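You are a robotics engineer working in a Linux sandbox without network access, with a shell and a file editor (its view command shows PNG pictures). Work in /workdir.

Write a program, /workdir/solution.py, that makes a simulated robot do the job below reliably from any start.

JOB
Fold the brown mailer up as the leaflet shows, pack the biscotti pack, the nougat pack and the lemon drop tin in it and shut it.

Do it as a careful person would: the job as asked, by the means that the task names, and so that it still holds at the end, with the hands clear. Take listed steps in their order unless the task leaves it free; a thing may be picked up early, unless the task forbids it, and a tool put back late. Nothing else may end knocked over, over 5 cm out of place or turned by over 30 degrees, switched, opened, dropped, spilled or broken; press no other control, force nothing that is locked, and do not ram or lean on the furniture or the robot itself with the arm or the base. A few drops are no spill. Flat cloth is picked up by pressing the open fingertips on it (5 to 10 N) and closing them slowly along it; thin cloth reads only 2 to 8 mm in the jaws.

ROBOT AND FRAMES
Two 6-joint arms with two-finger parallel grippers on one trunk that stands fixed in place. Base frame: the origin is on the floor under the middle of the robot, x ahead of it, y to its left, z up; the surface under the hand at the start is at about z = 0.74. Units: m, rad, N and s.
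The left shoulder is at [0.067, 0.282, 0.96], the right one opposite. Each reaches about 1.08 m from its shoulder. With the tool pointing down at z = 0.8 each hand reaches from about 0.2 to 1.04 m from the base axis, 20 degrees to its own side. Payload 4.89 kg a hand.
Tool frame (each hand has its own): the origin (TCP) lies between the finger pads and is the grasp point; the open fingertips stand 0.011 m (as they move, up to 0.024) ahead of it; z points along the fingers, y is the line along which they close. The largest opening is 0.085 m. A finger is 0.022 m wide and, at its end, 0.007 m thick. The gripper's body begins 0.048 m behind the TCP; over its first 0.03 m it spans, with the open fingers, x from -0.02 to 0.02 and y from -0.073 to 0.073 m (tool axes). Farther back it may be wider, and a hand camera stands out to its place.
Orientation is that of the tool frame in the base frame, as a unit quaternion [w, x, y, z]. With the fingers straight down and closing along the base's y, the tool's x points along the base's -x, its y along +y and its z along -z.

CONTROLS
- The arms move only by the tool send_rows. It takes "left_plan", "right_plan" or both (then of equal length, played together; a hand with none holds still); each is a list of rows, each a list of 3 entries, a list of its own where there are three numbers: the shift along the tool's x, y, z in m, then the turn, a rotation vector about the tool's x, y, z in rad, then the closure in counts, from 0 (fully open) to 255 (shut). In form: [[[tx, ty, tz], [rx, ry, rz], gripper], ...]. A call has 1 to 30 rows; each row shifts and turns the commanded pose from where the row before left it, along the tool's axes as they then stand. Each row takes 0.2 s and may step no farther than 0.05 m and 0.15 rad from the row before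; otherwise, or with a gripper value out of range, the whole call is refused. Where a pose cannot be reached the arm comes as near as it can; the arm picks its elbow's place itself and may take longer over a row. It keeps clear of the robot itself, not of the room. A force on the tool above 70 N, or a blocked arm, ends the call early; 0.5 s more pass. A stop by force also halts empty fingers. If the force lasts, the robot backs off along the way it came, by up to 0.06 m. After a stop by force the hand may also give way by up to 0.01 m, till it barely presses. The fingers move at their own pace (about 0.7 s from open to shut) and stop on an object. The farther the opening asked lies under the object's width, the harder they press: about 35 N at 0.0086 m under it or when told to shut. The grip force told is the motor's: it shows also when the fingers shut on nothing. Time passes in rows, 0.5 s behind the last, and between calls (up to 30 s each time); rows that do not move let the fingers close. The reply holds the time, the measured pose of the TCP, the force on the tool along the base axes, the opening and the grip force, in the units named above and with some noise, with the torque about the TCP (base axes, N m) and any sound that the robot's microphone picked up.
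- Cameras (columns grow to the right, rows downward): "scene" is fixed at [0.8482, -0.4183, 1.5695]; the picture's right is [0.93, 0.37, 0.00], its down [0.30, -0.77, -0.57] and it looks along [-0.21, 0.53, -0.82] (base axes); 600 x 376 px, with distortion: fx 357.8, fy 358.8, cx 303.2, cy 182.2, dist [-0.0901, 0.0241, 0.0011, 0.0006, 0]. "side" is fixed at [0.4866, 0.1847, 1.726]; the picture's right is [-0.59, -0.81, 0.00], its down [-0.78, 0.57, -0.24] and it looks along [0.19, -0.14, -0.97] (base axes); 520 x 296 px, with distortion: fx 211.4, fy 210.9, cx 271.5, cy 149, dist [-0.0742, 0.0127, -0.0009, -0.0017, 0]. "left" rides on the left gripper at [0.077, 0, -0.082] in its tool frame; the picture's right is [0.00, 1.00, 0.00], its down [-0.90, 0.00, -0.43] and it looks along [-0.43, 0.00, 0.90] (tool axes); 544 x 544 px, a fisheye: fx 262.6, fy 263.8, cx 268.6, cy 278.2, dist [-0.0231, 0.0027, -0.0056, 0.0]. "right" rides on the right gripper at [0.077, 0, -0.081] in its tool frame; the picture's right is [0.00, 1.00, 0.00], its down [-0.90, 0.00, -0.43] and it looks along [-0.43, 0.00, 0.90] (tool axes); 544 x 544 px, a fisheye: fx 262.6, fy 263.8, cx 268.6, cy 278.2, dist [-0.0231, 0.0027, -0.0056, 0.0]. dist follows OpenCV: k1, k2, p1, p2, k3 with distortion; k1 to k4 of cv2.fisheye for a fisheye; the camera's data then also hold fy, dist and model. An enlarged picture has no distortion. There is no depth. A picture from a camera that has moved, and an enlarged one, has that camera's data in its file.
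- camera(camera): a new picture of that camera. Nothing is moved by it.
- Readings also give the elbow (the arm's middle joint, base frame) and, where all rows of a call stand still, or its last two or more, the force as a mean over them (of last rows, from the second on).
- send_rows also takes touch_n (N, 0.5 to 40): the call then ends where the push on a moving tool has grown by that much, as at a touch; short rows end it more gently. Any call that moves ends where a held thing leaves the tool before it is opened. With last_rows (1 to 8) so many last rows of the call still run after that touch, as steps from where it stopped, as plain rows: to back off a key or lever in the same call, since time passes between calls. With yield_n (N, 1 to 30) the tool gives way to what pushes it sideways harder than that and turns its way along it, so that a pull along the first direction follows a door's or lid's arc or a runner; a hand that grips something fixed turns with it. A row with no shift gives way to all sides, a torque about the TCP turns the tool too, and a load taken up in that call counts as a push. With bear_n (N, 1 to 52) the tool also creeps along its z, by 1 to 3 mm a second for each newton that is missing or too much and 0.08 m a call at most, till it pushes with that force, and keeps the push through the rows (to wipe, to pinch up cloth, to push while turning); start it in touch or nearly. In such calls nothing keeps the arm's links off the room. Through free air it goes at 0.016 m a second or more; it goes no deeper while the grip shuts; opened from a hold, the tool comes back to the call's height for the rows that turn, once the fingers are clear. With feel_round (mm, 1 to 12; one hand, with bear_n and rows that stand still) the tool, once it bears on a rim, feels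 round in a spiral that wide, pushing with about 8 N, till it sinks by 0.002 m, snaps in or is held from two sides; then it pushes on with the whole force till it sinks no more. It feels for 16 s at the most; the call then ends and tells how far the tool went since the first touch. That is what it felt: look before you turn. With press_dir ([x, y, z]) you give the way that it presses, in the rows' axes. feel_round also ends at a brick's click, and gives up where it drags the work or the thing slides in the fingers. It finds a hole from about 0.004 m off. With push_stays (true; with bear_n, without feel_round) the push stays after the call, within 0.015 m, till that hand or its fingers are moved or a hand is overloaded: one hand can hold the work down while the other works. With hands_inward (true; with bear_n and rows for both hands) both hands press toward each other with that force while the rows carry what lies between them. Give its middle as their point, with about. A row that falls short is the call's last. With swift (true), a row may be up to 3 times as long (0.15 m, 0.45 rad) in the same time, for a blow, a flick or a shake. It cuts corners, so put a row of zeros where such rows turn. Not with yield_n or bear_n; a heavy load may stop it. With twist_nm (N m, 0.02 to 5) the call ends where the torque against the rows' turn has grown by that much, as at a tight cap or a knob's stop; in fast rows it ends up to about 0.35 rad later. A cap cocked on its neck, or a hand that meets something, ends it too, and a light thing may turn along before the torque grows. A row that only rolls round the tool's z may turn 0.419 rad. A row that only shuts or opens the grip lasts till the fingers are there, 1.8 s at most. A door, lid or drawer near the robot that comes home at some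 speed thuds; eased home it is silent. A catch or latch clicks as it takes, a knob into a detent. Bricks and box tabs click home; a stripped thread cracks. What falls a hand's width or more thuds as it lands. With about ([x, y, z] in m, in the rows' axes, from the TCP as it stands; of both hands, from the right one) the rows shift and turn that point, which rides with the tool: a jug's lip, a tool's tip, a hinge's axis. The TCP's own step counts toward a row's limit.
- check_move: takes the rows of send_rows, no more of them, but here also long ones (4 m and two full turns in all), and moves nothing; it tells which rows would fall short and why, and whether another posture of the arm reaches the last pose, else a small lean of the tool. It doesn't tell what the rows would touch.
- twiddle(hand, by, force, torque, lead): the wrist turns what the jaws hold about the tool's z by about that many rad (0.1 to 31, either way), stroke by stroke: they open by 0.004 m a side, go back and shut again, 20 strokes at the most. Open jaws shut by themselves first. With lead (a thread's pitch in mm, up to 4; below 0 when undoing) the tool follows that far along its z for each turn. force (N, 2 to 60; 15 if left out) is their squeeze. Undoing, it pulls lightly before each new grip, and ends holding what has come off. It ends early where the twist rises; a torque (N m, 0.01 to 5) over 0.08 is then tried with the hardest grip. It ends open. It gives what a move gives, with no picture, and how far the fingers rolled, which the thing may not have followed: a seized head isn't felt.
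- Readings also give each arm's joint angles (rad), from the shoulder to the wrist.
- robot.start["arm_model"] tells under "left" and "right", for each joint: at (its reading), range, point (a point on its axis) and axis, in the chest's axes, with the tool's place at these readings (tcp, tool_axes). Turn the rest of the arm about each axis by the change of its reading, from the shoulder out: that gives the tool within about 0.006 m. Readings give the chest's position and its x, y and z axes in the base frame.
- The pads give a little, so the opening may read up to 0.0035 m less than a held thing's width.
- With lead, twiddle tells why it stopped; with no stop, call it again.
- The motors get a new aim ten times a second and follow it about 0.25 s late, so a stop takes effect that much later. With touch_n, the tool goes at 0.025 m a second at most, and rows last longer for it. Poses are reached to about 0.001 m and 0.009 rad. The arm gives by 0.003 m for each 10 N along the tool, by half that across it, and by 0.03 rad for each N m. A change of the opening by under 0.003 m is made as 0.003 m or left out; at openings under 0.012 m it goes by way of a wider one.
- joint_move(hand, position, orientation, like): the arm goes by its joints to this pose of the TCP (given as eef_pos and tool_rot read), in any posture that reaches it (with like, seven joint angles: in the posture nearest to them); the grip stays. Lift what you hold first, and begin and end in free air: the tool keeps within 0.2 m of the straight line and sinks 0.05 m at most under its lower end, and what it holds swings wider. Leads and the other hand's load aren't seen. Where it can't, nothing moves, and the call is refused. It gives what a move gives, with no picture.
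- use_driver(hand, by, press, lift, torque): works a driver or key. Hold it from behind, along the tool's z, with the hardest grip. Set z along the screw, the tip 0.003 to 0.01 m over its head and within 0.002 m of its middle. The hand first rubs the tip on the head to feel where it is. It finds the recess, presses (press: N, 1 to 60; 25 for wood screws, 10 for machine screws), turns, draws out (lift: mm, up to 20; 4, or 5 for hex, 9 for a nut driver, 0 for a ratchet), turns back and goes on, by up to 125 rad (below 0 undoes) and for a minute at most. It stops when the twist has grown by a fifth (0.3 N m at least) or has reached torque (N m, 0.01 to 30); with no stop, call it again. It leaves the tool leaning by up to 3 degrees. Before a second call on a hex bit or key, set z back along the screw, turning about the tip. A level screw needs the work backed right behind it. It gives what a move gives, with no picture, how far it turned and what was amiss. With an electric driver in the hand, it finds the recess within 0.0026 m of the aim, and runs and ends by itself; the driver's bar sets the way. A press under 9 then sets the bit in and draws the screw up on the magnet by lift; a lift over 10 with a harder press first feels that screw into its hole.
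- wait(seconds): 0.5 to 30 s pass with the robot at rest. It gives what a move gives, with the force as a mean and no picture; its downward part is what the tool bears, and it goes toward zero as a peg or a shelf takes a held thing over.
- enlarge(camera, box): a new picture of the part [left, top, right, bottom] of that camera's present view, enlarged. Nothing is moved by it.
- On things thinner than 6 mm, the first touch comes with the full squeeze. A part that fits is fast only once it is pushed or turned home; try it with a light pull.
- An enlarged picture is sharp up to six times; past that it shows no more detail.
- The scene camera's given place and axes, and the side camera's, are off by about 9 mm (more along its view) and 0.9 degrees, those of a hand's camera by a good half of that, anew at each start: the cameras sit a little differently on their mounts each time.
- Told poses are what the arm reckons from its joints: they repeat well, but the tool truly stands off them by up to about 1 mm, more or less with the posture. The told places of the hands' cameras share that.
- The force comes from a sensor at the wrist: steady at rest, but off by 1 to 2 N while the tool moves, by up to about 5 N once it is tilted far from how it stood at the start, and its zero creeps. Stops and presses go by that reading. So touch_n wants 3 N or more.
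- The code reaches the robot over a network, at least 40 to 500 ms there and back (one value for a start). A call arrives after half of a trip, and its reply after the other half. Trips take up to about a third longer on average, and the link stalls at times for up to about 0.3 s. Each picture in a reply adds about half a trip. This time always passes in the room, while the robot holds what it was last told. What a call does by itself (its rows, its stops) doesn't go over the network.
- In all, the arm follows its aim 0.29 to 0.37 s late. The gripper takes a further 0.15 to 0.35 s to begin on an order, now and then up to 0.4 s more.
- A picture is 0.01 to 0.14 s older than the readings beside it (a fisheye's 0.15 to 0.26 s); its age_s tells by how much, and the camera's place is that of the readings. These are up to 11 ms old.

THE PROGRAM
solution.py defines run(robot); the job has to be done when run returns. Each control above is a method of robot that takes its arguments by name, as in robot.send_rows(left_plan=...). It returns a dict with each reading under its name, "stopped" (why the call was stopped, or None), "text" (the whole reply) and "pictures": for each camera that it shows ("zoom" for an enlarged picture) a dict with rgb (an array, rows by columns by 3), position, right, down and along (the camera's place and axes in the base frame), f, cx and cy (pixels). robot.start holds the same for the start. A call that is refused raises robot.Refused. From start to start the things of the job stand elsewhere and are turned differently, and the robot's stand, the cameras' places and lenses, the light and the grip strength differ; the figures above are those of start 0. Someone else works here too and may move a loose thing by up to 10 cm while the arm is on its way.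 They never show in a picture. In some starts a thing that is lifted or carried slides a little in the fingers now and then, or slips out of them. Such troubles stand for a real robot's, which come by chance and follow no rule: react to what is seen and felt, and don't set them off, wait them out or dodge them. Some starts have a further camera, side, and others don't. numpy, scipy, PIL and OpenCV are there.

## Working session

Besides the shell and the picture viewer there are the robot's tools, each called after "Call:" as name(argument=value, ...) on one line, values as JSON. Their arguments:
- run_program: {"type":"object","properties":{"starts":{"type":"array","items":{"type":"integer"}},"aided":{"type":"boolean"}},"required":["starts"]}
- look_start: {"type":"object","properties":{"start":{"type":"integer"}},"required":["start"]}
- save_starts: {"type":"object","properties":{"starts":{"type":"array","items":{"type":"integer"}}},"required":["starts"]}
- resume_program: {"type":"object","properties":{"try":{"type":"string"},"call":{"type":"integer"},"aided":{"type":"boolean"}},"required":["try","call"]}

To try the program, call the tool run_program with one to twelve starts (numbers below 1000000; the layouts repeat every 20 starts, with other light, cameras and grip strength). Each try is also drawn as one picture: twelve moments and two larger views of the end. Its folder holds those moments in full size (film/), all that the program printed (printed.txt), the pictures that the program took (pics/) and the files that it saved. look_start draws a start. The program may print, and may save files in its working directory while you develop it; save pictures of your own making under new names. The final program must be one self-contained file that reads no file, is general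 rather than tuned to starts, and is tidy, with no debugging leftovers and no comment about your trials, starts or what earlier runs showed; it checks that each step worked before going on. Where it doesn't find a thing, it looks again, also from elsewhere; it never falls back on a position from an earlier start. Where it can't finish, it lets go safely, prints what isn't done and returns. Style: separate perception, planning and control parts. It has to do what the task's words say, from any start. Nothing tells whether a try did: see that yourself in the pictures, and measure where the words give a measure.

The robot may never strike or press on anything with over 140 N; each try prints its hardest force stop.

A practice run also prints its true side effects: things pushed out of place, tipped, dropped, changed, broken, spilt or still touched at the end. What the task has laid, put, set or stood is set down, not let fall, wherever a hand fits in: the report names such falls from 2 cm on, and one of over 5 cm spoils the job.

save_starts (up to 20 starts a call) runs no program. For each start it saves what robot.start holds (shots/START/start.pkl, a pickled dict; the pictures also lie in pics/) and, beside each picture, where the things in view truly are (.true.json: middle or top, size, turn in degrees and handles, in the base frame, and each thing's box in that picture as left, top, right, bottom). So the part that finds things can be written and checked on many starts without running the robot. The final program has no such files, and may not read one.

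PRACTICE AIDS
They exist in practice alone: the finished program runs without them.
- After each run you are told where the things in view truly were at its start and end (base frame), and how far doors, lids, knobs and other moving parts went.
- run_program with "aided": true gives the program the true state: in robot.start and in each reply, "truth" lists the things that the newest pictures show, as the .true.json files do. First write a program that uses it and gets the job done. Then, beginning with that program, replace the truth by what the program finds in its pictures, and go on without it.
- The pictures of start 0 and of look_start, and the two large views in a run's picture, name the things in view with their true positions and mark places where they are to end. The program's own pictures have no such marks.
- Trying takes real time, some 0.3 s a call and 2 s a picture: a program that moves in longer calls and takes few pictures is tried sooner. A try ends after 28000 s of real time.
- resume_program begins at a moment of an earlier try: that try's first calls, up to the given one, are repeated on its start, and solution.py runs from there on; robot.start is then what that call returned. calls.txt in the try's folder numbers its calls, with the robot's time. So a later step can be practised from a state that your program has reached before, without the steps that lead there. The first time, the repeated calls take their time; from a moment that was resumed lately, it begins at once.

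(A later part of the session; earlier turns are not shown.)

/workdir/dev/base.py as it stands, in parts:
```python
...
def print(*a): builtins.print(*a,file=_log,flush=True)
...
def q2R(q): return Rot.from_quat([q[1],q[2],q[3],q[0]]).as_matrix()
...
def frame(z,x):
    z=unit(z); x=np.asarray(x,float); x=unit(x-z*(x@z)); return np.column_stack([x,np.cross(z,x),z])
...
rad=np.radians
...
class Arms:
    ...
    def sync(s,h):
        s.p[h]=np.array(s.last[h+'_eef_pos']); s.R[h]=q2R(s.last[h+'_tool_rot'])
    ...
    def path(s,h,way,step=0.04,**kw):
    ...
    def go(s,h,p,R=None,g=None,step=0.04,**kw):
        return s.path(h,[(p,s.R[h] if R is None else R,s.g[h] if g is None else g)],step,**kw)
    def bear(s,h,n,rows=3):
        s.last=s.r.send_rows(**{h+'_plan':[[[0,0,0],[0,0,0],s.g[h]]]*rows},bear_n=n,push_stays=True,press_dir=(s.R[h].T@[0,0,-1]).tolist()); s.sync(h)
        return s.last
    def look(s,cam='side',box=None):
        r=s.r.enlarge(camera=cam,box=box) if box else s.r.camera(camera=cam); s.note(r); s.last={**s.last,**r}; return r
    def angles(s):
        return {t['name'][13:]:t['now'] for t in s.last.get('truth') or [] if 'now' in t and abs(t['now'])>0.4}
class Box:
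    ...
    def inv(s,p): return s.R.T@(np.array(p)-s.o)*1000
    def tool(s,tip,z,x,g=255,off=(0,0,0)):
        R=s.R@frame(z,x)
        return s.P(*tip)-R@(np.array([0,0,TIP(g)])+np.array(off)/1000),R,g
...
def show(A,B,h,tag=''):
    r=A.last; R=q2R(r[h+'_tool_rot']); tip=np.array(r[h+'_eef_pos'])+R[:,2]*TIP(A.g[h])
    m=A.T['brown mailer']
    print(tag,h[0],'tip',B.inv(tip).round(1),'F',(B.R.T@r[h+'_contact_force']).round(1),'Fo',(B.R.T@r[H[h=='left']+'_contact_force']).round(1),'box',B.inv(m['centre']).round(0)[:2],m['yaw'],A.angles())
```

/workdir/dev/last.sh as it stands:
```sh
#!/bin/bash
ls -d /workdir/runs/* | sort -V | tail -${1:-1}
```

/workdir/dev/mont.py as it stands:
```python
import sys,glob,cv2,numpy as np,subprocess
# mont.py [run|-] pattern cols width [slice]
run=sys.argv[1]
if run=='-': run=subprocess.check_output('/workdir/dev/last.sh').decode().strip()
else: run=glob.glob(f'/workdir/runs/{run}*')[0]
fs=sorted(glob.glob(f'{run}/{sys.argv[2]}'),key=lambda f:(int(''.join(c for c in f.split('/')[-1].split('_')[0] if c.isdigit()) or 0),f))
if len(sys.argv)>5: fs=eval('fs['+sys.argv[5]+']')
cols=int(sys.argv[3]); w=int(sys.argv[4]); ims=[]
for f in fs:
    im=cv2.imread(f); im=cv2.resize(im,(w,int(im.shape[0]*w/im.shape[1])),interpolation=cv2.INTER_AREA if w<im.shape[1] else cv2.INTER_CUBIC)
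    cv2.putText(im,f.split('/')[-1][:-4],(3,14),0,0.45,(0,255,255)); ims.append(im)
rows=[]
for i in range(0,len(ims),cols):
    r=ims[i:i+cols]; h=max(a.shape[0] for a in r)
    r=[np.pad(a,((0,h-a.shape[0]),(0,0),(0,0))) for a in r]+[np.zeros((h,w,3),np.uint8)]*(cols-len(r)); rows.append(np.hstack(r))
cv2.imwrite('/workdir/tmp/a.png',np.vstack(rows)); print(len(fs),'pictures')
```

View /workdir/tmp/a.png

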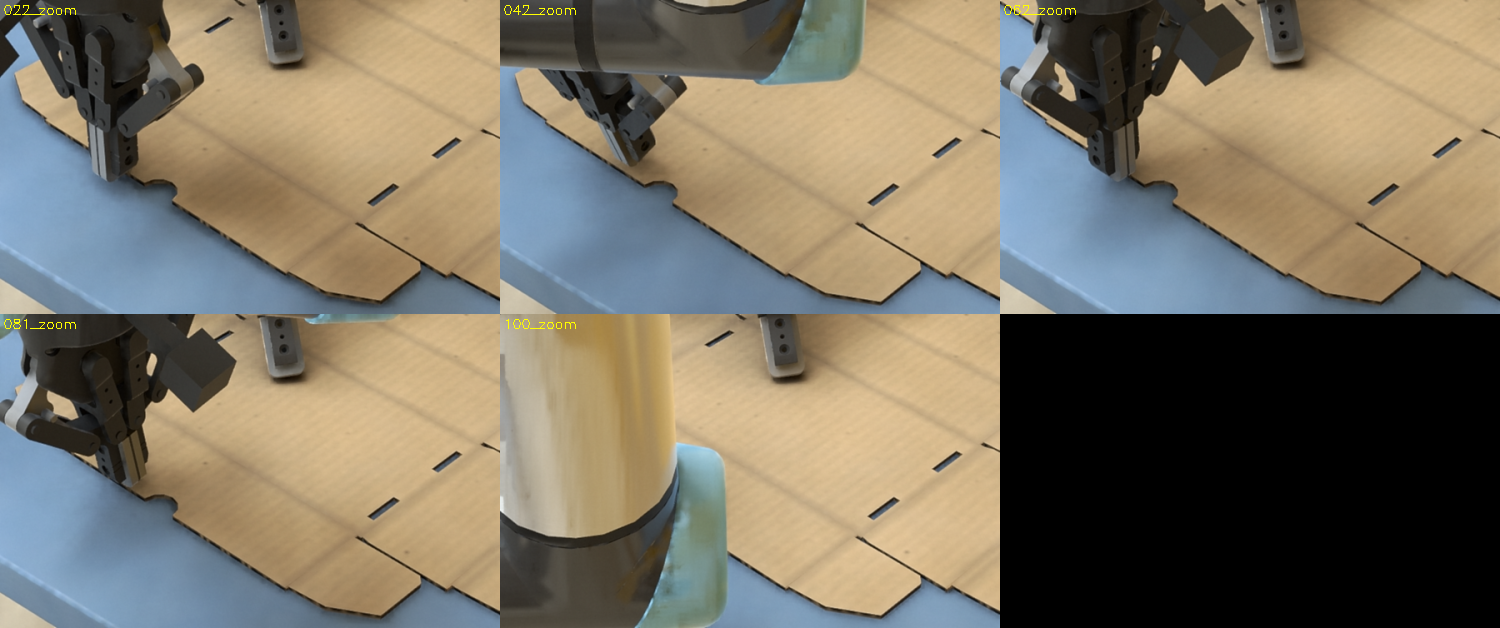

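```bash
cd /workdir; cat dev/base.py > solution.py; cat >> solution.py <<'EOF'
def run(robot):
    A=Arms(robot); B=Box(A)
    zl=[0.55,-0.35,-0.75]
    A.go('left',*B.tool((-30,25,100),zl,[-1,-1,0]))
    A.go('left',*B.tool((-30,25,12),zl,[-1,-1,0]))
    r=A.go('left',A.p['left']+[0,0,-0.02],touch_n=4)
    r=A.bear('left',25); show(A,B,'left','bear')
    X=-25
    zr,xr=[0,0,-1],[0,-1,0]
    A.go('right',*B.tool((X,-135,60),zr,xr))
    A.look('scene',[240,180,340,270])
    for extra in (1.5,2.5,3.5):
        print('==',extra)
        A.go('right',*B.tool((X,-130,40),zr,xr))
        A.go('right',*B.tool((X,-130,6),zr,xr))
        A.go('right',A.p['right']+[0,0,-0.02],touch_n=3); show(A,B,'right','table')
        A.go('right',*B.tool((X,-122.6+extra,0.3),zr,xr),step=0.003); show(A,B,'right','push')
        way=[B.tool((X,-54-11-(57.6-extra)*np.cos(rad(a)),0.3+57.6*np.sin(rad(a))),zr,xr) for a in (3,7,12,18,24,30)]
        A.path('right',way); show(A,B,'right','a30')
        A.look('scene',[240,180,340,270])
        if A.T['front wall']['now']>10: break
    A.go('right',A.p['right']+B.R@[0,-0.03,0]); show(A,B,'right','back')
    A.last=robot.wait(seconds=5); show(A,B,'right','5s')
    A.go('right',*B.tool((X,-140,1.5),zr,xr))
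    for a in (20,40,60,75,90):
        d=57.6 if a<60 else 45
        z=min(d*np.sin(rad(a))-6,35)
        y=-54-11-(57.6*np.cos(rad(a)))
        A.go('right',*B.tool((X,y,z),zr,xr)); show(A,B,'right',f'a{a}')
        A.go('right',A.p['right']+B.R@[0,-0.03,0]); show(A,B,'right','back')
    A.last=robot.wait(seconds=5); show(A,B,'right','5s')
    A.last=robot.wait(seconds=20); show(A,B,'right','20s')
    A.look('scene',[220,150,380,300])
EOF
```

```text
(no output)
```

Call:
run_program(starts=[14], aided=true)

```text
start 14: the program ran to its end; ended at 84 s after 40 calls; force stops 0; side effects: treat box is still touched; picture: runs/007_start14/film.png
truly, at the start (base frame, m): brown mailer middle [0.603, -0.061, 0.741], turned -94.0 degrees; biscotti pack middle [0.499, 0.212, 0.751], turned -28.0 degrees; brown mailer inside top [0.607, -0.061, 0.743], turned -94.0 degrees; nougat pack middle [0.679, 0.192, 0.749], turned -55.0 degrees; lemon drop tin middle [0.482, -0.339, 0.75], turned 53.0 degrees; brown mailer left inner wall middle [0.617, 0.13, 0.741], turned to 0.0 degrees (shut 90.0, open 0.0); brown mailer left wall top middle [0.614, 0.098, 0.741], turned to 0.0 degrees (shut 90.0, open 0.0); brown mailer left outer wall middle [0.612, 0.066, 0.741], turned to -0.0 degrees (shut 90.0, open 0.0); brown mailer left back ear middle [0.693, 0.052, 0.741], turned to 0.0 degrees (shut 90.0, open 0.0); brown mailer right inner wall middle [0.59, -0.252, 0.741], turned to 0.0 degrees (shut 90.0, open 0.0); brown mailer left front ear middle [0.53, 0.063, 0.741], turned to -0.0 degrees (shut 90.0, open 0.0); brown mailer right wall top middle [0.592, -0.221, 0.741], turned to 0.0 degrees (shut 90.0, open 0.0); brown mailer right outer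 wall middle [0.594, -0.188, 0.741], turned to -0.0 degrees (shut 90.0, open 0.0); brown mailer right back ear middle [0.676, -0.185, 0.741], turned to 0.0 degrees (shut 90.0, open 0.0); brown mailer left lid wing middle [0.775, 0.035, 0.741], turned to 0.0 degrees (shut 90.0, open 0.0); brown mailer right front ear middle [0.513, -0.174, 0.741], turned to -0.0 degrees (shut 90.0, open 0.0)
truly, at the end (base frame, m): brown mailer middle [0.605, -0.061, 0.741], turned -94.0 degrees; biscotti pack middle [0.499, 0.212, 0.751], turned -28.0 degrees; brown mailer inside top [0.609, -0.061, 0.743], turned -94.0 degrees; nougat pack middle [0.679, 0.192, 0.749], turned -55.0 degrees; lemon drop tin middle [0.482, -0.339, 0.75], turned 53.0 degrees; brown mailer front wall middle [0.523, -0.056, 0.742], turned to 0.1 degrees (shut 90.0, open 0.0); brown mailer back wall middle [0.688, -0.067, 0.742], turned to 0.0 degrees (shut 90.0, open 0.0); brown mailer left back ear middle [0.695, 0.052, 0.742], turned to 0.0 degrees (shut 90.0, open 0.0); brown mailer left outer wall middle [0.614, 0.066, 0.742], turned to 0.0 degrees (shut 90.0, open 0.0); brown mailer left front ear middle [0.532, 0.063, 0.742], turned to 0.0 degrees (shut 90.0, open 0.0); brown mailer left wall top middle [0.616, 0.098, 0.742], turned to -0.0 degrees (shut 90.0, open 0.0); brown mailer lid middle [0.769, -0.072, 0.742], turned to -0.0 degrees (shut 90.0, open 0.0); brown mailer left lid wing middle [0.777, 0.036, 0.742], turned to 0.0 degrees (shut 90.0, open 0.0); brown mailer left inner wall middle [0.618, 0.13, 0.742], turned to -0.0 degrees (shut 90.0, open 0.0); brown mailer right front ear middle [0.516, -0.174, 0.742], turned to -0.0 degrees (shut 90.0, open 0.0); brown mailer right back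 ear middle [0.679, -0.185, 0.742], turned to 0.0 degrees (shut 90.0, open 0.0)
truly, parts that move: brown mailer left inner wall turns from 90 (shut) to 0 (open) degrees: 0 at the start, 0 to 0 on the way, -0 at the end; brown mailer left wall top turns from 90 (shut) to 0 (open) degrees: 0 at the start, 0 to 0 on the way, -0 at the end; brown mailer left outer wall turns from 90 (shut) to 0 (open) degrees: -0 at the start, -0 to -0 on the way, 0 at the end; brown mailer left back ear turns from 90 (shut) to 0 (open) degrees: 0 at the start, 0 to 0 on the way, 0 at the end; brown mailer right inner wall turns from 90 (shut) to 0 (open) degrees: 0 at the start, 0 to 0 on the way, 0 at the end; brown mailer left front ear turns from 90 (shut) to 0 (open) degrees: -0 at the start, -0 to -0 on the way, 0 at the end; brown mailer right wall top turns from 90 (shut) to 0 (open) degrees: 0 at the start, 0 to 0 on the way, 0 at the end; brown mailer right outer wall turns from 90 (shut) to 0 (open) degrees: -0 at the start, -0 to -0 on the way, 0 at the end
```

```bash
cd /workdir; cat $(dev/last.sh)/log.txt ; python3 dev/mont.py - 'pics/*zoom.png' 3 500
```

```text
bear l tip [-29.8  25.2   6. ] F [ 0.3 -5.8 24.7] Fo [-0.3 -0.1  0.3] box [0. 0.] -94.0 {}
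== 1.5
table r tip [ -24.4 -130.1   -0.3] F [-0.3 -0.3  0. ] Fo [ 0.7 -5.4 24.9] box [0. 0.] -94.0 {}
push r tip [ -25.1 -122.3    0. ] F [ 0.1 -3.9  0.2] Fo [ 0.7 -5.1 24.9] box [0. 0.] -94.0 {}
a30 r tip [ -25.1 -113.4   29.3] F [ 0.   0.  -0.1] Fo [ 0.5 -4.7 24.7] box [-0.  1.] -94.0 {'front wall': 0.8}
== 2.5
table r tip [ -25.  -130.4   -0.1] F [-0.3 -0.4  0.4] Fo [ 1.1 -4.2 24.3] box [-0.  1.] -94.0 {'front wall': 0.8}
push r tip [ -25.2 -121.8   -0.3] F [-0.5 -5.9  0.8] Fo [ 0.6 -4.1 24.3] box [-0.  1.] -94.0 {}
a30 r tip [ -24.3 -112.4   29. ] F [ 0.2  0.1 -0.1] Fo [ 1.6 -2.9 26.2] box [-0.  1.] -94.0 {'front wall': 0.6}
== 3.5
table r tip [ -25.1 -129.7   -0.3] F [-0.2  0.1  0.2] Fo [ 1.7 -2.2 23.8] box [-0.  1.] -94.0 {'front wall': 0.6}
push r tip [ -25.2 -121.4   -0.3] F [-0.5 -6.8  0.6] Fo [ 1.8 -2.8 25.8] box [-0.  2.] -94.0 {}
a30 r tip [ -24.7 -111.2   28.8] F [-0.4 -0.  -0.3] Fo [ 1.  -1.7 26.4] box [-0.  2.] -94.0 {}
back r tip [ -24.4 -141.3   28.8] F [ 0.1 -0.2  0. ] Fo [-0.1  0.1 23. ] box [-0.  2.] -94.0 {}
5s r tip [ -24.5 -141.2   29. ] F [0.1 0.1 0.1] Fo [ 0.5 -0.2 23.7] box [-0.  2.] -94.0 {}
a20 r tip [ -25.2 -118.5   13.7] F [0.1 0.  0.1] Fo [ 0.2 -0.9 26. ] box [-0.  2.] -94.0 {}
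back r tip [ -24.9 -148.3   13.6] F [-0.5  0.2  0.3] Fo [ 0.5 -0.3 25.1] box [-0.  2.] -94.0 {}
a40 r tip [ -25.2 -109.4   30.8] F [-0.4  0.1  0.1] Fo [ 0.2 -0.7 25.5] box [-0.  2.] -94.0 {}
back r tip [ -25.2 -138.6   30.8] F [-0.   0.3 -0.1] Fo [-0.5 -0.6 26. ] box [-0.  2.] -94.0 {}
a60 r tip [-25.3 -94.2  32.9] F [ 0.2 -0.2  0. ] Fo [ 0.4 -1.  26.4] box [-0.  2.] -94.0 {}
back r tip [ -25.4 -123.5   32.2] F [-0.2  0.1  0. ] Fo [ 0.2 -0.2 25.5] box [-0.  2.] -94.0 {}
a75 r tip [-25.3 -79.3  34.6] F [-0.2 -0.4 -0.5] Fo [ 0.6 -1.6 26.8] box [-0.  2.] -94.0 {}
back r tip [ -25.4 -110.3   34.4] F [ 0.1  0.1 -0.3] Fo [ 0.3  0.2 23.1] box [-0.  2.] -94.0 {}
a90 r tip [-24.8 -64.8  34.3] F [-0.4 -0.3 -0.2] Fo [ 0.1 -1.6 26.6] box [-0.  2.] -94.0 {}
back r tip [-25.4 -94.6  35.1] F [-0.3  0.4 -0.3] Fo [ 0.3 -0.7 25.5] box [-0.  2.] -94.0 {}
5s r tip [-25.3 -94.5  34.9] F [-0.1  0.5 -0.3] Fo [ 0.2 -0.1 23.3] box [-0.  2.] -94.0 {}
20s r tip [-25.3 -94.5  34.9] F [-0.3  0.6 -0.2] Fo [ 0.3  0.3 23.5] box [-0.  2.] -94.0 {}
5 pictures
```

View /workdir/tmp/a.png

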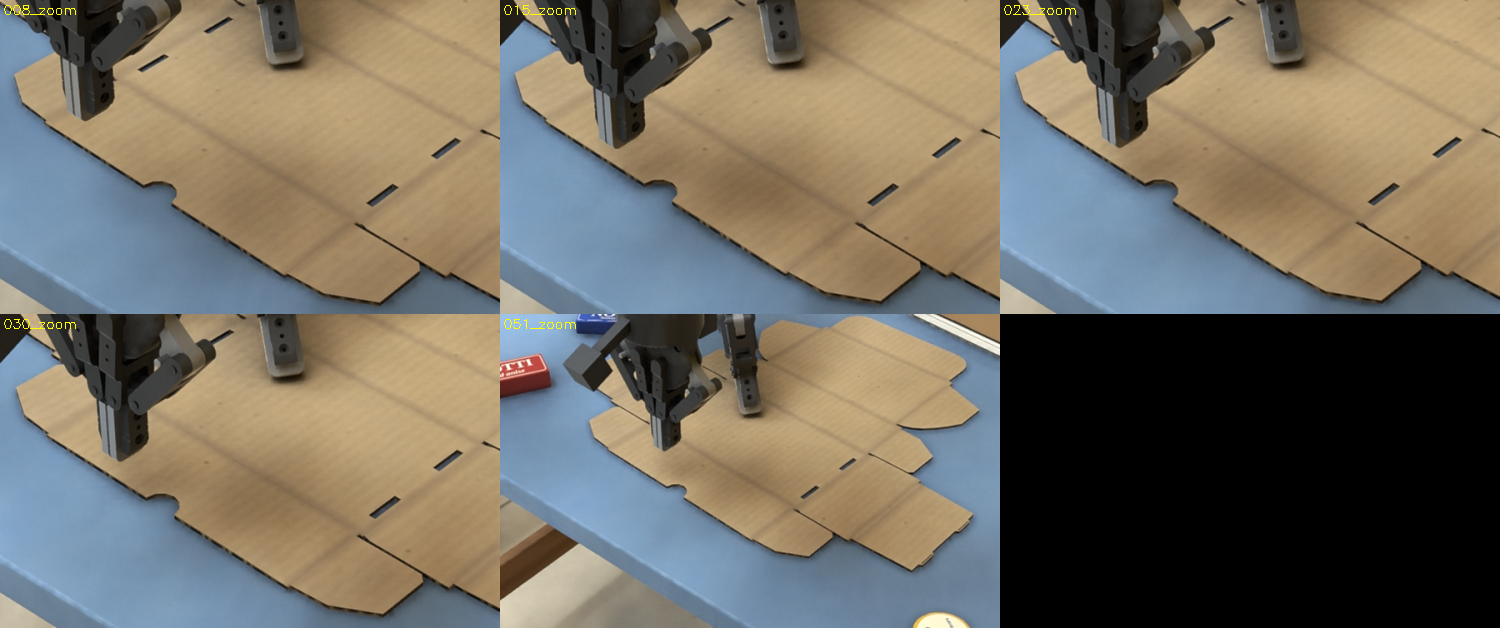

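```bash
cd /workdir; cat dev/base.py > solution.py; cat >> solution.py <<'EOF'
def run(robot):
    A=Arms(robot); B=Box(A)
    zl=[0.55,-0.35,-0.75]
    A.go('left',*B.tool((-30,40,100),zl,[-1,-1,0]))
    A.go('left',*B.tool((-30,40,12),zl,[-1,-1,0]))
    r=A.go('left',A.p['left']+[0,0,-0.02],touch_n=4)
    r=A.bear('left',25); show(A,B,'left','bear')
    X=-25
    zr,xr=[0,0,-1],[0,-1,0]
    A.go('right',*B.tool((X,-135,60),zr,xr))
    A.look('scene',[240,180,340,270])
    A.go('right',*B.tool((X,-130,6),zr,xr))
    A.go('right',A.p['right']+[0,0,-0.02],touch_n=3); show(A,B,'right','table')
    A.go('right',*B.tool((X,-122.6+2.5,0.0),zr,xr),step=0.003); show(A,B,'right','push')
    for a in (1,2,3,4,5,6,8,10):
        A.go('right',*B.tool((X,-54-11-(57.6-2.5)*np.cos(rad(a)),57.6*np.sin(rad(a))),zr,xr)); show(A,B,'right',f'a{a}')
    for tilt in (5,18):
        print('== pad',tilt)
        zr=[0,np.tan(rad(tilt)),-1]; xr=[1,0,0]
        def T(y,z):
            R=frame(zr,xr); s=-np.sign(R[1,1])
            return B.tool((X,y,z),zr,xr,g=0,off=(0,s*42.6,0))
        A.go('right',*T(-135,50)); A.go('right',*T(-118,8))
        A.go('right',A.p['right']+[0,0,-0.02],touch_n=3); show(A,B,'right','table')
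        z0=B.inv(A.p['right'])[2]-B.inv(T(-118,0)[0])[2]+0.3; print('z0',z0)
        A.go('right',*T(-111.6+2.5,z0),step=0.003); show(A,B,'right','push')
        A.look('scene',[240,180,340,270])
        for a in (2,4,6,10,15,20,30):
            A.go('right',*T(-54-(57.6-2.5)*np.cos(rad(a)),z0+57.6*np.sin(rad(a)))); show(A,B,'right',f'a{a}')
        A.look('scene',[240,180,340,270])
        if A.T['front wall']['now']>10: break
    A.go('right',A.p['right']+B.R@[0,-0.02,0.01]); show(A,B,'right','back')
    A.last=robot.wait(seconds=5); show(A,B,'right','5s')
EOF
```

```text
(no output)
```

Call:
run_program(starts=[14], aided=true)

```text
start 14: the program ran to its end; ended at 64 s after 45 calls; force stops 0; side effects: treat box is still touched; picture: runs/008_start14/film.png
truly, at the start (base frame, m): brown mailer middle [0.603, -0.061, 0.741], turned -94.0 degrees; biscotti pack middle [0.499, 0.212, 0.751], turned -28.0 degrees; brown mailer inside top [0.607, -0.061, 0.743], turned -94.0 degrees; nougat pack middle [0.679, 0.192, 0.749], turned -55.0 degrees; lemon drop tin middle [0.482, -0.339, 0.75], turned 53.0 degrees; brown mailer left inner wall middle [0.617, 0.13, 0.741], turned to 0.0 degrees (shut 90.0, open 0.0); brown mailer left wall top middle [0.614, 0.098, 0.741], turned to 0.0 degrees (shut 90.0, open 0.0); brown mailer left outer wall middle [0.612, 0.066, 0.741], turned to -0.0 degrees (shut 90.0, open 0.0); brown mailer left back ear middle [0.693, 0.052, 0.741], turned to 0.0 degrees (shut 90.0, open 0.0); brown mailer right inner wall middle [0.59, -0.252, 0.741], turned to 0.0 degrees (shut 90.0, open 0.0); brown mailer left front ear middle [0.53, 0.063, 0.741], turned to -0.0 degrees (shut 90.0, open 0.0); brown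 mailer right wall top middle [0.592, -0.221, 0.741], turned to 0.0 degrees (shut 90.0, open 0.0); brown mailer right outer wall middle [0.594, -0.188, 0.741], turned to -0.0 degrees (shut 90.0, open 0.0); brown mailer right back ear middle [0.676, -0.185, 0.741], turned to 0.0 degrees (shut 90.0, open 0.0); brown mailer left lid wing middle [0.775, 0.035, 0.741], turned to 0.0 degrees (shut 90.0, open 0.0); brown mailer right front ear middle [0.513, -0.174, 0.741], turned to -0.0 degrees (shut 90.0, open 0.0)
truly, at the end (base frame, m): brown mailer middle [0.605, -0.061, 0.741], turned -94.0 degrees; biscotti pack middle [0.499, 0.212, 0.751], turned -28.0 degrees; brown mailer inside top [0.609, -0.061, 0.743], turned -94.0 degrees; nougat pack middle [0.679, 0.192, 0.749], turned -55.0 degrees; lemon drop tin middle [0.482, -0.339, 0.75], turned 53.0 degrees; brown mailer back wall middle [0.688, -0.067, 0.742], turned to 0.0 degrees (shut 90.0, open 0.0); brown mailer front wall middle [0.523, -0.055, 0.742], turned to 1.3 degrees (shut 90.0, open 0.0); brown mailer left back ear middle [0.695, 0.052, 0.742], turned to 0.0 degrees (shut 90.0, open 0.0); brown mailer left outer wall middle [0.614, 0.066, 0.742], turned to 0.0 degrees (shut 90.0, open 0.0); brown mailer left front ear middle [0.532, 0.063, 0.742], turned to 0.0 degrees (shut 90.0, open 0.0); brown mailer lid middle [0.769, -0.073, 0.742], turned to -0.0 degrees (shut 90.0, open 0.0); brown mailer left wall top middle [0.616, 0.098, 0.742], turned to -0.0 degrees (shut 90.0, open 0.0); brown mailer left lid wing middle [0.777, 0.035, 0.742], turned to 0.0 degrees (shut 90.0, open 0.0); brown mailer right front ear middle [0.516, -0.174, 0.742], turned to 0.0 degrees (shut 90.0, open 0.0); brown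 mailer left inner wall middle [0.619, 0.13, 0.742], turned to -0.0 degrees (shut 90.0, open 0.0); brown mailer right back ear middle [0.678, -0.185, 0.742], turned to 0.0 degrees (shut 90.0, open 0.0)
truly, parts that move: brown mailer left inner wall turns from 90 (shut) to 0 (open) degrees: 0 at the start, 0 to 0 on the way, -0 at the end; brown mailer left wall top turns from 90 (shut) to 0 (open) degrees: 0 at the start, 0 to 0 on the way, -0 at the end; brown mailer left outer wall turns from 90 (shut) to 0 (open) degrees: -0 at the start, -0 to -0 on the way, 0 at the end; brown mailer left back ear turns from 90 (shut) to 0 (open) degrees: 0 at the start, 0 to 0 on the way, 0 at the end; brown mailer right inner wall turns from 90 (shut) to 0 (open) degrees: 0 at the start, 0 to 0 on the way, 0 at the end; brown mailer left front ear turns from 90 (shut) to 0 (open) degrees: -0 at the start, -0 to -0 on the way, 0 at the end; brown mailer right wall top turns from 90 (shut) to 0 (open) degrees: 0 at the start, 0 to 0 on the way, 0 at the end; brown mailer right outer wall turns from 90 (shut) to 0 (open) degrees: -0 at the start, -0 to -0 on the way, 0 at the end
```

```bash
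cd /workdir; cat $(dev/last.sh)/log.txt ; python3 dev/mont.py - 'pics/*zoom.png' 3 500 1:
```

```text
bear l tip [-29.9  39.8   6. ] F [-0.6 -6.9 23.6] Fo [0.1 0.1 0.6] box [0. 0.] -94.0 {}
table r tip [ -24.6 -130.6   -0.2] F [ 0.1 -0.3  0.1] Fo [-0.6 -7.1 25.8] box [0. 0.] -94.0 {}
push r tip [ -25.  -121.7   -0.1] F [ 1.4 -6.6  1.1] Fo [-0.1 -4.1 25.3] box [-0.  1.] -94.0 {}
a1 r tip [ -24.9 -121.5    0.3] F [-0.2 -5.7 -0.7] Fo [-0.2 -3.2 25.4] box [-0.  2.] -94.0 {}
a2 r tip [ -24.7 -121.1    0.6] F [ 1.4 -4.6 -0.5] Fo [-0.1 -3.2 25.4] box [-0.  2.] -94.0 {'front wall': 0.6}
a3 r tip [ -25.  -121.3    2. ] F [ 0.8 -4.3 -1. ] Fo [-0.2 -3.  25.3] box [-0.  2.] -94.0 {'front wall': 2.1}
a4 r tip [ -25.  -121.     3.5] F [-0.2 -5.2 -1.3] Fo [-0.1 -2.5 25.7] box [-0.  2.] -94.0 {'front wall': 3.1}
a5 r tip [ -25.2 -121.     3.9] F [ 0.4 -4.2 -1.3] Fo [-0.2 -2.8 25.3] box [-0.  2.] -94.0 {'front wall': 3.2}
a6 r tip [ -25.1 -118.2    6.3] F [-0.2 -0.2 -0.3] Fo [-0.2 -2.6 25.3] box [-0.  2.] -94.0 {'front wall': 1.1}
a8 r tip [ -25.1 -118.9    7.6] F [ 0.  -0.6 -0.4] Fo [-0.1 -2.5 25.3] box [-0.  2.] -94.0 {'front wall': 1.1}
a10 r tip [ -25.  -117.8   10.1] F [-0.3 -0.3  0.1] Fo [-0.1 -2.7 25.3] box [-0.  2.] -94.0 {'front wall': 1.1}
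== pad 5
table r tip [-25.2 -74.6   3.9] F [ 0.  -0.1  0.7] Fo [-0.1 -2.1 25.3] box [-0.  2.] -94.0 {'front wall': 1.1}
z0 0.5290236799405996
push r tip [-25.1 -67.2   3.8] F [-0.7 -1.6  1.8] Fo [ 0.3 -2.  25.3] box [-0.  2.] -94.0 {'front wall': 0.6}
a2 r tip [-24.8 -67.1   5.8] F [ 0.2 -1.4 -0.6] Fo [-0.1 -2.  25.3] box [-0.  2.] -94.0 {'front wall': 1.4}
a4 r tip [-24.6 -66.5   7.9] F [-0.3  0.1  0. ] Fo [-0.1 -2.  25. ] box [-0.  2.] -94.0 {'front wall': 1.3}
a6 r tip [-25.3 -66.5   9.8] F [-0.2 -0.5 -0.4] Fo [-0.2 -2.  25. ] box [-0.  2.] -94.0 {'front wall': 1.3}
a10 r tip [-25.3 -65.9  14.1] F [-0.4  0.1 -0.4] Fo [ 0.  -2.  25.3] box [-0.  2.] -94.0 {'front wall': 1.3}
a15 r tip [-25.1 -64.8  18.6] F [-0.2 -0.1 -0.5] Fo [ 0.4 -1.8 24.8] box [-0.  2.] -94.0 {'front wall': 1.3}
a20 r tip [-24.6 -63.4  23.7] F [-0.3  0.3 -0.4] Fo [ 0.4 -1.8 25. ] box [-0.  2.] -94.0 {'front wall': 1.3}
a30 r tip [-24.5 -59.3  33. ] F [-0.3 -0.7 -0.6] Fo [-0.1 -2.  25.1] box [-0.  2.] -94.0 {'front wall': 1.3}
== pad 18
table r tip [-24.9 -77.5  14.6] F [ 0.3 -0.3 -0.2] Fo [ 0.5 -1.6 24.9] box [-0.  2.] -94.0 {'front wall': 1.3}
z0 1.6742543603806326
push r tip [-24.8 -68.4  14.9] F [ 0.  -0.3 -0.4] Fo [ 0.7 -1.6 25.3] box [-0.  2.] -94.0 {'front wall': 1.3}
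a2 r tip [-24.7 -68.8  16.7] F [-0.2 -0.4 -0.4] Fo [ 0.1 -1.6 24.8] box [-0.  2.] -94.0 {'front wall': 1.3}
a4 r tip [-24.9 -68.1  19.4] F [-0.5 -0.4 -1. ] Fo [ 0.1 -1.8 25.2] box [-0.  2.] -94.0 {'front wall': 1.3}
a6 r tip [-24.8 -68.6  20.6] F [-0.1 -0.1 -1.1] Fo [ 0.6 -1.3 25. ] box [-0.  2.] -94.0 {'front wall': 1.3}
a10 r tip [-24.8 -68.2  24.1] F [-0.1 -0.4 -0.7] Fo [ 0.5 -1.6 25.2] box [-0.  2.] -94.0 {'front wall': 1.3}
a15 r tip [-24.6 -67.1  29.3] F [-0.5 -0.7 -1. ] Fo [ 0.6 -1.3 24.8] box [-0.  2.] -94.0 {'front wall': 1.3}
a20 r tip [-24.7 -64.9  34.5] F [-0.1 -0.9 -0.3] Fo [ 0.6 -1.3 24.6] box [-0.  2.] -94.0 {'front wall': 1.3}
a30 r tip [-24.3 -61.2  43.4] F [-0.2  0.2 -1.2] Fo [ 0.8 -1.2 24.8] box [-0.  2.] -94.0 {'front wall': 1.3}
back r tip [-24.2 -81.2  53.9] F [-0.2  0.1 -0.6] Fo [ 0.7 -1.  24.6] box [-0.  2.] -94.0 {'front wall': 1.3}
5s r tip [-24.2 -81.1  53.8] F [-0.1 -0.2 -0.4] Fo [ 0.4 -1.2 24.9] box [-0.  2.] -94.0 {'front wall': 1.3}
4 pictures
```

View /workdir/tmp/a.png

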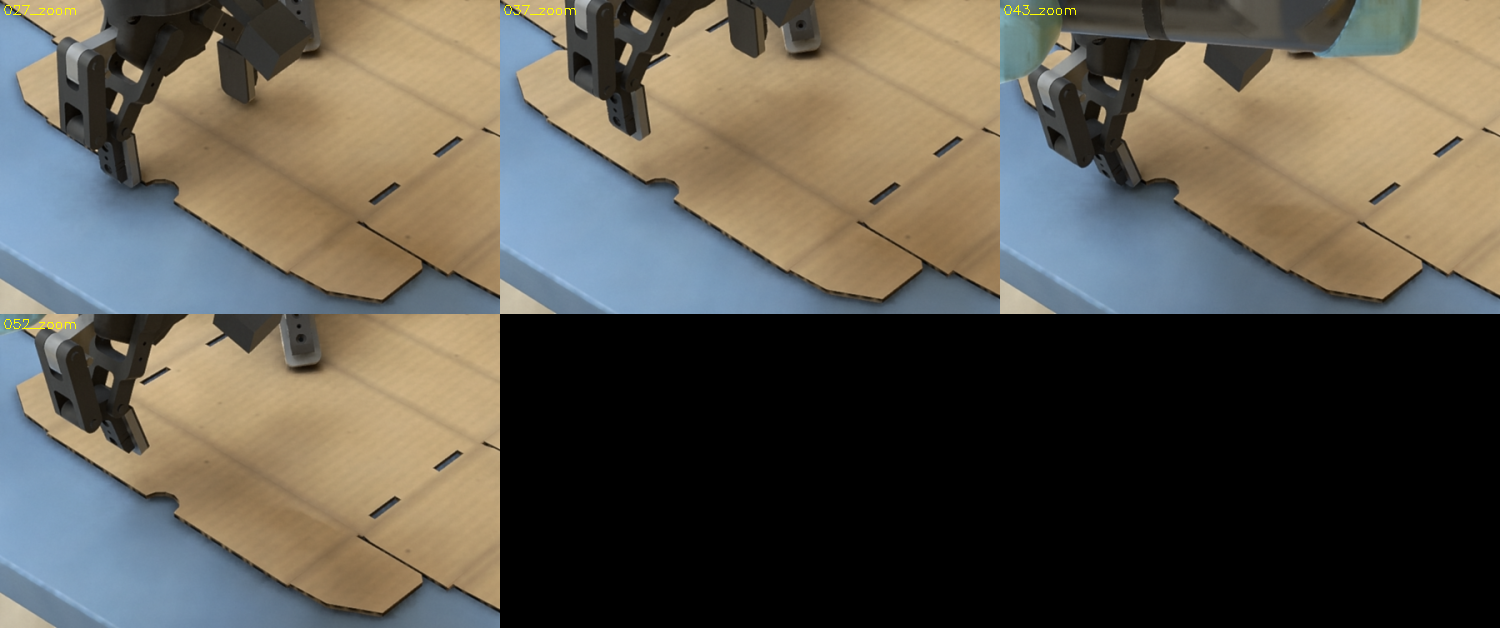

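```bash
cd /workdir; cat dev/base.py > solution.py; cat >> solution.py <<'EOF'
def run(robot):
    A=Arms(robot); B=Box(A)
    h='right'
    for nm,xr in (('side',[0,-1,0]),('back',[1,0,0])):
        out=[]
        for t in (-30,-15,0,8,15,30,45,60):
            if nm=='side' and t>40: continue
            zr=[0,np.tan(rad(t)),-1]
            A.go(h,*B.tool((170,-130,16),zr,xr))
            A.go(h,A.p[h]+[0,0,-0.02],touch_n=3); r=A.bear(h,4)
            R=q2R(r[h+'_tool_rot']); tip=np.array(r[h+'_eef_pos'])+R[:,2]*0.024
            out.append((t,round(float(B.inv(tip)[2]),1),round(r[h+'_contact_force'][2],1)))
            A.go(h,A.p[h]+[0,0,0.015])
        print(nm,out)
    A.go(h,A.p[h]+[0,0,0.05])
    zl=[0.55,-0.35,-0.75]
    A.go('left',*B.tool((-30,40,100),zl,[-1,-1,0]))
    A.go('left',*B.tool((-30,40,12),zl,[-1,-1,0]))
    r=A.go('left',A.p['left']+[0,0,-0.02],touch_n=4)
    r=A.bear('left',30); show(A,B,'left','bear')
    X=-25
    for tilt,F in ((5,4),(5,8),(14,4),(14,8)):
        print('== pad',tilt,F)
        zr=[0,np.tan(rad(tilt)),-1]; xr=[1,0,0]
        def T(y,z):
            R=frame(zr,xr); s=-np.sign(R[1,1])
            return B.tool((X,y,z),zr,xr,g=0,off=(0,s*42.6,0))
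        A.go(h,*T(-135,50)); A.go(h,*T(-116,8))
        A.look('scene',[240,180,340,270])
        A.go(h,A.p[h]+[0,0,-0.02],touch_n=3); show(A,B,h,'table')
        A.go(h,A.p[h]+B.R@[0,0.002,0.0002])
        d=(A.R[h].T@B.R@[0,1,0]).tolist()
        A.last=robot.send_rows(right_plan=[[[0,0,0],[0,0,0],0]]*4,bear_n=F,press_dir=d,push_stays=True); A.sync(h); show(A,B,h,'bear')
        for k in range(4):
            A.last=robot.send_rows(right_plan=[[(A.R[h].T@[0,0,0.001*(k+1)]).tolist(),[0,0,0],0]]*2,bear_n=F,press_dir=d,push_stays=True); A.sync(h); show(A,B,h,'up')
            if A.angles().get('front wall',0)<1.5 and k>0: break
        if A.angles().get('front wall',0)>10: break
    A.look('scene',[240,180,340,270])
    A.go('right',A.p['right']+B.R@[0,-0.02,0.01]); show(A,B,'right','back')
    A.last=robot.wait(seconds=5); show(A,B,'right','5s')
EOF
```

```text
(no output)
```

Call:
run_program(starts=[14], aided=true)

```text
start 14: the program ran to its end; ended at 152 s after 101 calls; force stops 0; side effects: treat box is still touched; picture: runs/009_start14/film.png
truly, at the start (base frame, m): brown mailer middle [0.603, -0.061, 0.741], turned -94.0 degrees; biscotti pack middle [0.499, 0.212, 0.751], turned -28.0 degrees; brown mailer inside top [0.607, -0.061, 0.743], turned -94.0 degrees; nougat pack middle [0.679, 0.192, 0.749], turned -55.0 degrees; lemon drop tin middle [0.482, -0.339, 0.75], turned 53.0 degrees; brown mailer left inner wall middle [0.617, 0.13, 0.741], turned to 0.0 degrees (shut 90.0, open 0.0); brown mailer left wall top middle [0.614, 0.098, 0.741], turned to 0.0 degrees (shut 90.0, open 0.0); brown mailer left outer wall middle [0.612, 0.066, 0.741], turned to -0.0 degrees (shut 90.0, open 0.0); brown mailer left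 back ear middle [0.693, 0.052, 0.741], turned to 0.0 degrees (shut 90.0, open 0.0); brown mailer right inner wall middle [0.59, -0.252, 0.741], turned to 0.0 degrees (shut 90.0, open 0.0); brown mailer left front ear middle [0.53, 0.063, 0.741], turned to -0.0 degrees (shut 90.0, open 0.0); brown mailer right wall top middle [0.592, -0.221, 0.741], turned to 0.0 degrees (shut 90.0, open 0.0); brown mailer right outer wall middle [0.594, -0.188, 0.741], turned to -0.0 degrees (shut 90.0, open 0.0); brown mailer right back ear middle [0.676, -0.185, 0.741], turned to 0.0 degrees (shut 90.0, open 0.0); brown mailer left lid wing middle [0.775, 0.035, 0.741], turned to 0.0 degrees (shut 90.0, open 0.0); brown mailer right front ear middle [0.513, -0.174, 0.741], turned to -0.0 degrees (shut 90.0, open 0.0)
truly, at the end (base frame, m): brown mailer middle [0.605, -0.061, 0.741], turned -94.0 degrees; biscotti pack middle [0.499, 0.212, 0.751], turned -28.0 degrees; brown mailer inside top [0.609, -0.061, 0.743], turned -94.0 degrees; nougat pack middle [0.679, 0.192, 0.749], turned -55.0 degrees; lemon drop tin middle [0.482, -0.339, 0.75], turned 53.0 degrees; brown mailer front wall middle [0.523, -0.055, 0.742], turned to -0.0 degrees (shut 90.0, open 0.0); brown mailer back wall middle [0.688, -0.067, 0.742], turned to 0.1 degrees (shut 90.0, open 0.0); brown mailer left back ear middle [0.695, 0.052, 0.742], turned to 0.0 degrees (shut 90.0, open 0.0); brown mailer left outer wall middle [0.615, 0.066, 0.742], turned to 0.4 degrees (shut 90.0, open 0.0); brown mailer left front ear middle [0.532, 0.063, 0.742], turned to 0.0 degrees (shut 90.0, open 0.0); brown mailer lid middle [0.77, -0.072, 0.742], turned to 0.1 degrees (shut 90.0, open 0.0); brown mailer left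 wall top middle [0.617, 0.099, 0.742], turned to -0.1 degrees (shut 90.0, open 0.0); brown mailer left lid wing middle [0.778, 0.035, 0.742], turned to 0.0 degrees (shut 90.0, open 0.0); brown mailer right front ear middle [0.516, -0.173, 0.742], turned to 0.0 degrees (shut 90.0, open 0.0); brown mailer left inner wall middle [0.619, 0.13, 0.742], turned to -0.0 degrees (shut 90.0, open 0.0); brown mailer right back ear middle [0.678, -0.185, 0.742], turned to 0.0 degrees (shut 90.0, open 0.0)
truly, parts that move: brown mailer left inner wall turns from 90 (shut) to 0 (open) degrees: 0 at the start, 0 to 0 on the way, -0 at the end; brown mailer left wall top turns from 90 (shut) to 0 (open) degrees: 0 at the start, -0.1 to 0 on the way, -0.1 at the end; brown mailer left outer wall turns from 90 (shut) to 0 (open) degrees: -0 at the start, -0 to 0.4 on the way, 0.4 at the end; brown mailer left back ear turns from 90 (shut) to 0 (open) degrees: 0 at the start, 0 to 0 on the way, 0 at the end; brown mailer right inner wall turns from 90 (shut) to 0 (open) degrees: 0 at the start, 0 to 0 on the way, 0 at the end; brown mailer left front ear turns from 90 (shut) to 0 (open) degrees: -0 at the start, -0 to -0 on the way, 0 at the end; brown mailer right wall top turns from 90 (shut) to 0 (open) degrees: 0 at the start, 0 to 0 on the way, 0 at the end; brown mailer right outer wall turns from 90 (shut) to 0 (open) degrees: -0 at the start, -0 to -0 on the way, -0 at the end
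```

```bash
cd /workdir; cat $(dev/last.sh)/log.txt
```

```text
side [(-30, 5.3, 4.5), (-15, 2.6, 3.7), (0, -0.2, 3.0), (8, 1.2, 5.7), (15, 2.5, 5.5), (30, 5.1, 5.4)]
back [(-30, 1.9, 4.7), (-15, 0.9, 4.0), (0, -0.2, 3.1), (8, 0.0, 3.1), (15, 1.0, 5.4), (30, 1.8, 4.7), (45, 3.1, 5.3), (60, 13.9, -0.3)]
bear l tip [-29.9  40.3   5.7] F [ 0.1 -6.8 28.5] Fo [-0.4 -1.  -1.1] box [0. 0.] -94.0 {}
== pad 5 4
table r tip [-24.9 -74.4   3.5] F [-0.5 -0.8  1.7] Fo [ 0.6 -7.2 30.1] box [0. 0.] -94.0 {}
bear r tip [-24.9 -69.6   3.7] F [ 0.6 -1.1  1.1] Fo [ 0.5 -6.9 30.8] box [0. 0.] -94.0 {}
up r tip [-24.7 -68.6   5.3] F [-0.1 -3.  -0.5] Fo [ 0.5 -6.6 30.4] box [0. 0.] -94.0 {'front wall': 1.2}
up r tip [-24.6 -67.8   8.8] F [-0.1 -2.9 -1.8] Fo [ 0.2 -6.  30. ] box [0. 0.] -94.0 {'front wall': 4.5}
up r tip [-24.8 -65.8  16.1] F [-0.5 -0.4 -0.1] Fo [ 0.3 -6.1 30.5] box [0. 0.] -94.0 {'front wall': 0.8}
== pad 5 8
table r tip [-25.1 -72.1   3.5] F [-0.1 -0.3  0.7] Fo [ 1.3 -4.2 29. ] box [-0.  1.] -94.0 {'front wall': 0.8}
bear r tip [-25.1 -67.5   3.3] F [-0.2 -7.1 -0.3] Fo [ 1.1 -3.  28.8] box [-0.  1.] -94.0 {'front wall': 0.7}
up r tip [-25.2 -67.8   4.8] F [ 0.5 -7.7 -1.6] Fo [ 1.3 -2.9 29.2] box [-0.  1.] -94.0 {'front wall': 2.2}
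up r tip [-24.8 -67.2   8.6] F [ 0.3 -6.9 -2.1] Fo [ 1.2 -2.7 29. ] box [-0.  1.] -94.0 {'front wall': 5.8}
up r tip [-24.7 -66.5  14.5] F [-0.2 -6.1 -2.6] Fo [ 1.4 -2.2 29.5] box [-0.  1.] -94.0 {'front wall': 9.5, 'back wall': 0.8}
up r tip [-25.  -63.6  23.2] F [-0.1 -0.6 -0.5] Fo [-0.6 -1.7 30.6] box [-0.  1.] -94.0 {}
== pad 14 4
table r tip [-25.4 -71.9  11. ] F [-0.5 -0.4  0.1] Fo [-0.7 -1.7 29.6] box [-0.  2.] -94.0 {}
bear r tip [-25.6 -67.8  11. ] F [-2.4 -3.3 -1.2] Fo [-0.6 -1.5 29.2] box [-0.  2.] -94.0 {}
up r tip [-25.6 -67.4  13. ] F [-0.5 -2.8 -1.3] Fo [-0.6 -1.2 29.5] box [-0.  2.] -94.0 {'front wall': 2.1}
up r tip [-25.4 -66.5  17.5] F [-0.1 -0.8 -0.3] Fo [-0.6 -0.9 29.4] box [-0.  2.] -94.0 {'front wall': 0.8}
== pad 14 8
table r tip [-24.5 -72.4  11. ] F [-0.1  0.2  1.6] Fo [-0.4 -1.1 29.3] box [-0.  2.] -94.0 {'front wall': 0.8}
bear r tip [-24.6 -67.5  11. ] F [-0.7 -6.4  0.4] Fo [-0.6 -0.8 29. ] box [-0.  2.] -94.0 {'front wall': 0.6}
up r tip [-24.7 -67.4  12.6] F [-0.8 -6.8 -0.8] Fo [-0.5 -0.4 28.9] box [-0.  2.] -94.0 {'front wall': 2.0}
up r tip [-24.8 -67.   16.4] F [-1.  -6.7 -1.4] Fo [-0.2 -0.4 28.9] box [-0.  2.] -94.0 {'front wall': 5.7}
up r tip [-24.7 -66.5  21.3] F [-1.3 -5.7 -2.8] Fo [-0.1 -0.2 29.3] box [-0.  2.] -94.0 {'front wall': 9.1, 'back wall': 0.5}
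up r tip [-25.  -62.7  30.6] F [ 0.3 -0.4 -0.7] Fo [-0.3 -0.6 29.7] box [-0.  2.] -94.0 {}
back r tip [-24.6 -76.4  41.6] F [-0.1 -0.2 -0.5] Fo [-0.6 -0.5 29.1] box [-0.  2.] -94.0 {}
5s r tip [-24.7 -76.2  41.5] F [ 0.  -0.2 -0.7] Fo [-0.  -0.9 29.2] box [-0.  2.] -94.0 {}
```

```bash
cd /workdir; cat dev/base.py > solution.py; cat >> solution.py <<'EOF'
def run(robot):
    A=Arms(robot); B=Box(A)
    h='right'
    zl=[0.55,-0.45,-0.75]
    A.go('left',*B.tool((-30,-5,100),zl,[-1,-1,0]))
    A.go('left',*B.tool((-30,-5,12),zl,[-1,-1,0]))
    r=A.go('left',A.p['left']+[0,0,-0.02],touch_n=4)
    r=A.bear('left',35); show(A,B,'left','bear')
    X=-25
    zr,xr=[0,0,-1],[0,-1,0]
    def fw(): return A.angles().get('front wall',0)
    def sh(tag):
        F=-B.R.T@A.last['right_contact_force']; a=rad(fw())
        show(A,B,h,f'{tag} rad {F[1]*np.cos(a)-F[2]*np.sin(a):.1f} perp {F[1]*np.sin(a)+F[2]*np.cos(a):.1f}')
    for F in (12,18):
        A.go(h,*B.tool((X,-135,60),zr,xr))
        A.look('scene',[240,180,340,270])
        A.go(h,*B.tool((X,-127,6),zr,xr))
        A.go(h,A.p[h]+[0,0,-0.02],touch_n=3); show(A,B,h,'table')
        A.go(h,A.p[h]+B.R@[0,0.002,0.0002])
        d=(A.R[h].T@B.R@[0,1,0]).tolist()
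        A.last=robot.send_rows(right_plan=[[[0,0,0],[0,0,0],255]]*4,bear_n=F,press_dir=d,push_stays=True); A.sync(h); sh('bear')
        a0=0
        for a in (3,7,12,17,23,30,37,45):
            m=rad((a+a0)/2); n=2; s=0.0576*rad(a-a0)/n; a0=a
            d=(A.R[h].T@B.R@[0,np.cos(m),-np.sin(m)]).tolist()
            A.last=robot.send_rows(right_plan=[[(A.R[h].T@B.R@[0,s*np.sin(m),s*np.cos(m)]).tolist(),[0,0,0],255]]*n,bear_n=F,press_dir=d,push_stays=True); A.sync(h); sh(f'a{a}')
            if fw()<a/3: break
        if fw()>10: break
    A.look('scene',[240,180,340,270])
    A.go(h,A.p[h]+B.R@[0,-0.03,0.0]); sh('back')
    A.last=robot.wait(seconds=5); sh('5s')
    if fw()<5: return
    A.go('right',*B.tool((X,-140,1.5),zr,xr))
    for a in (45,60,75,90):
        z=min(57.6*np.sin(rad(fw()))-6,35)
        y=-54-11-(57.6*np.cos(rad(a)))
        A.go('right',*B.tool((X,-140,z),zr,xr))
        A.go('right',*B.tool((X,y,z),zr,xr),step=0.01); sh(f'a{a}')
        A.go('right',A.p['right']+B.R@[0,-0.04,0]); sh('back')
    A.last=robot.wait(seconds=5); sh('5s')
    A.last=robot.wait(seconds=20); sh('20s')
    A.look('scene',[220,150,380,300])
EOF
```

```text
(no output)
```

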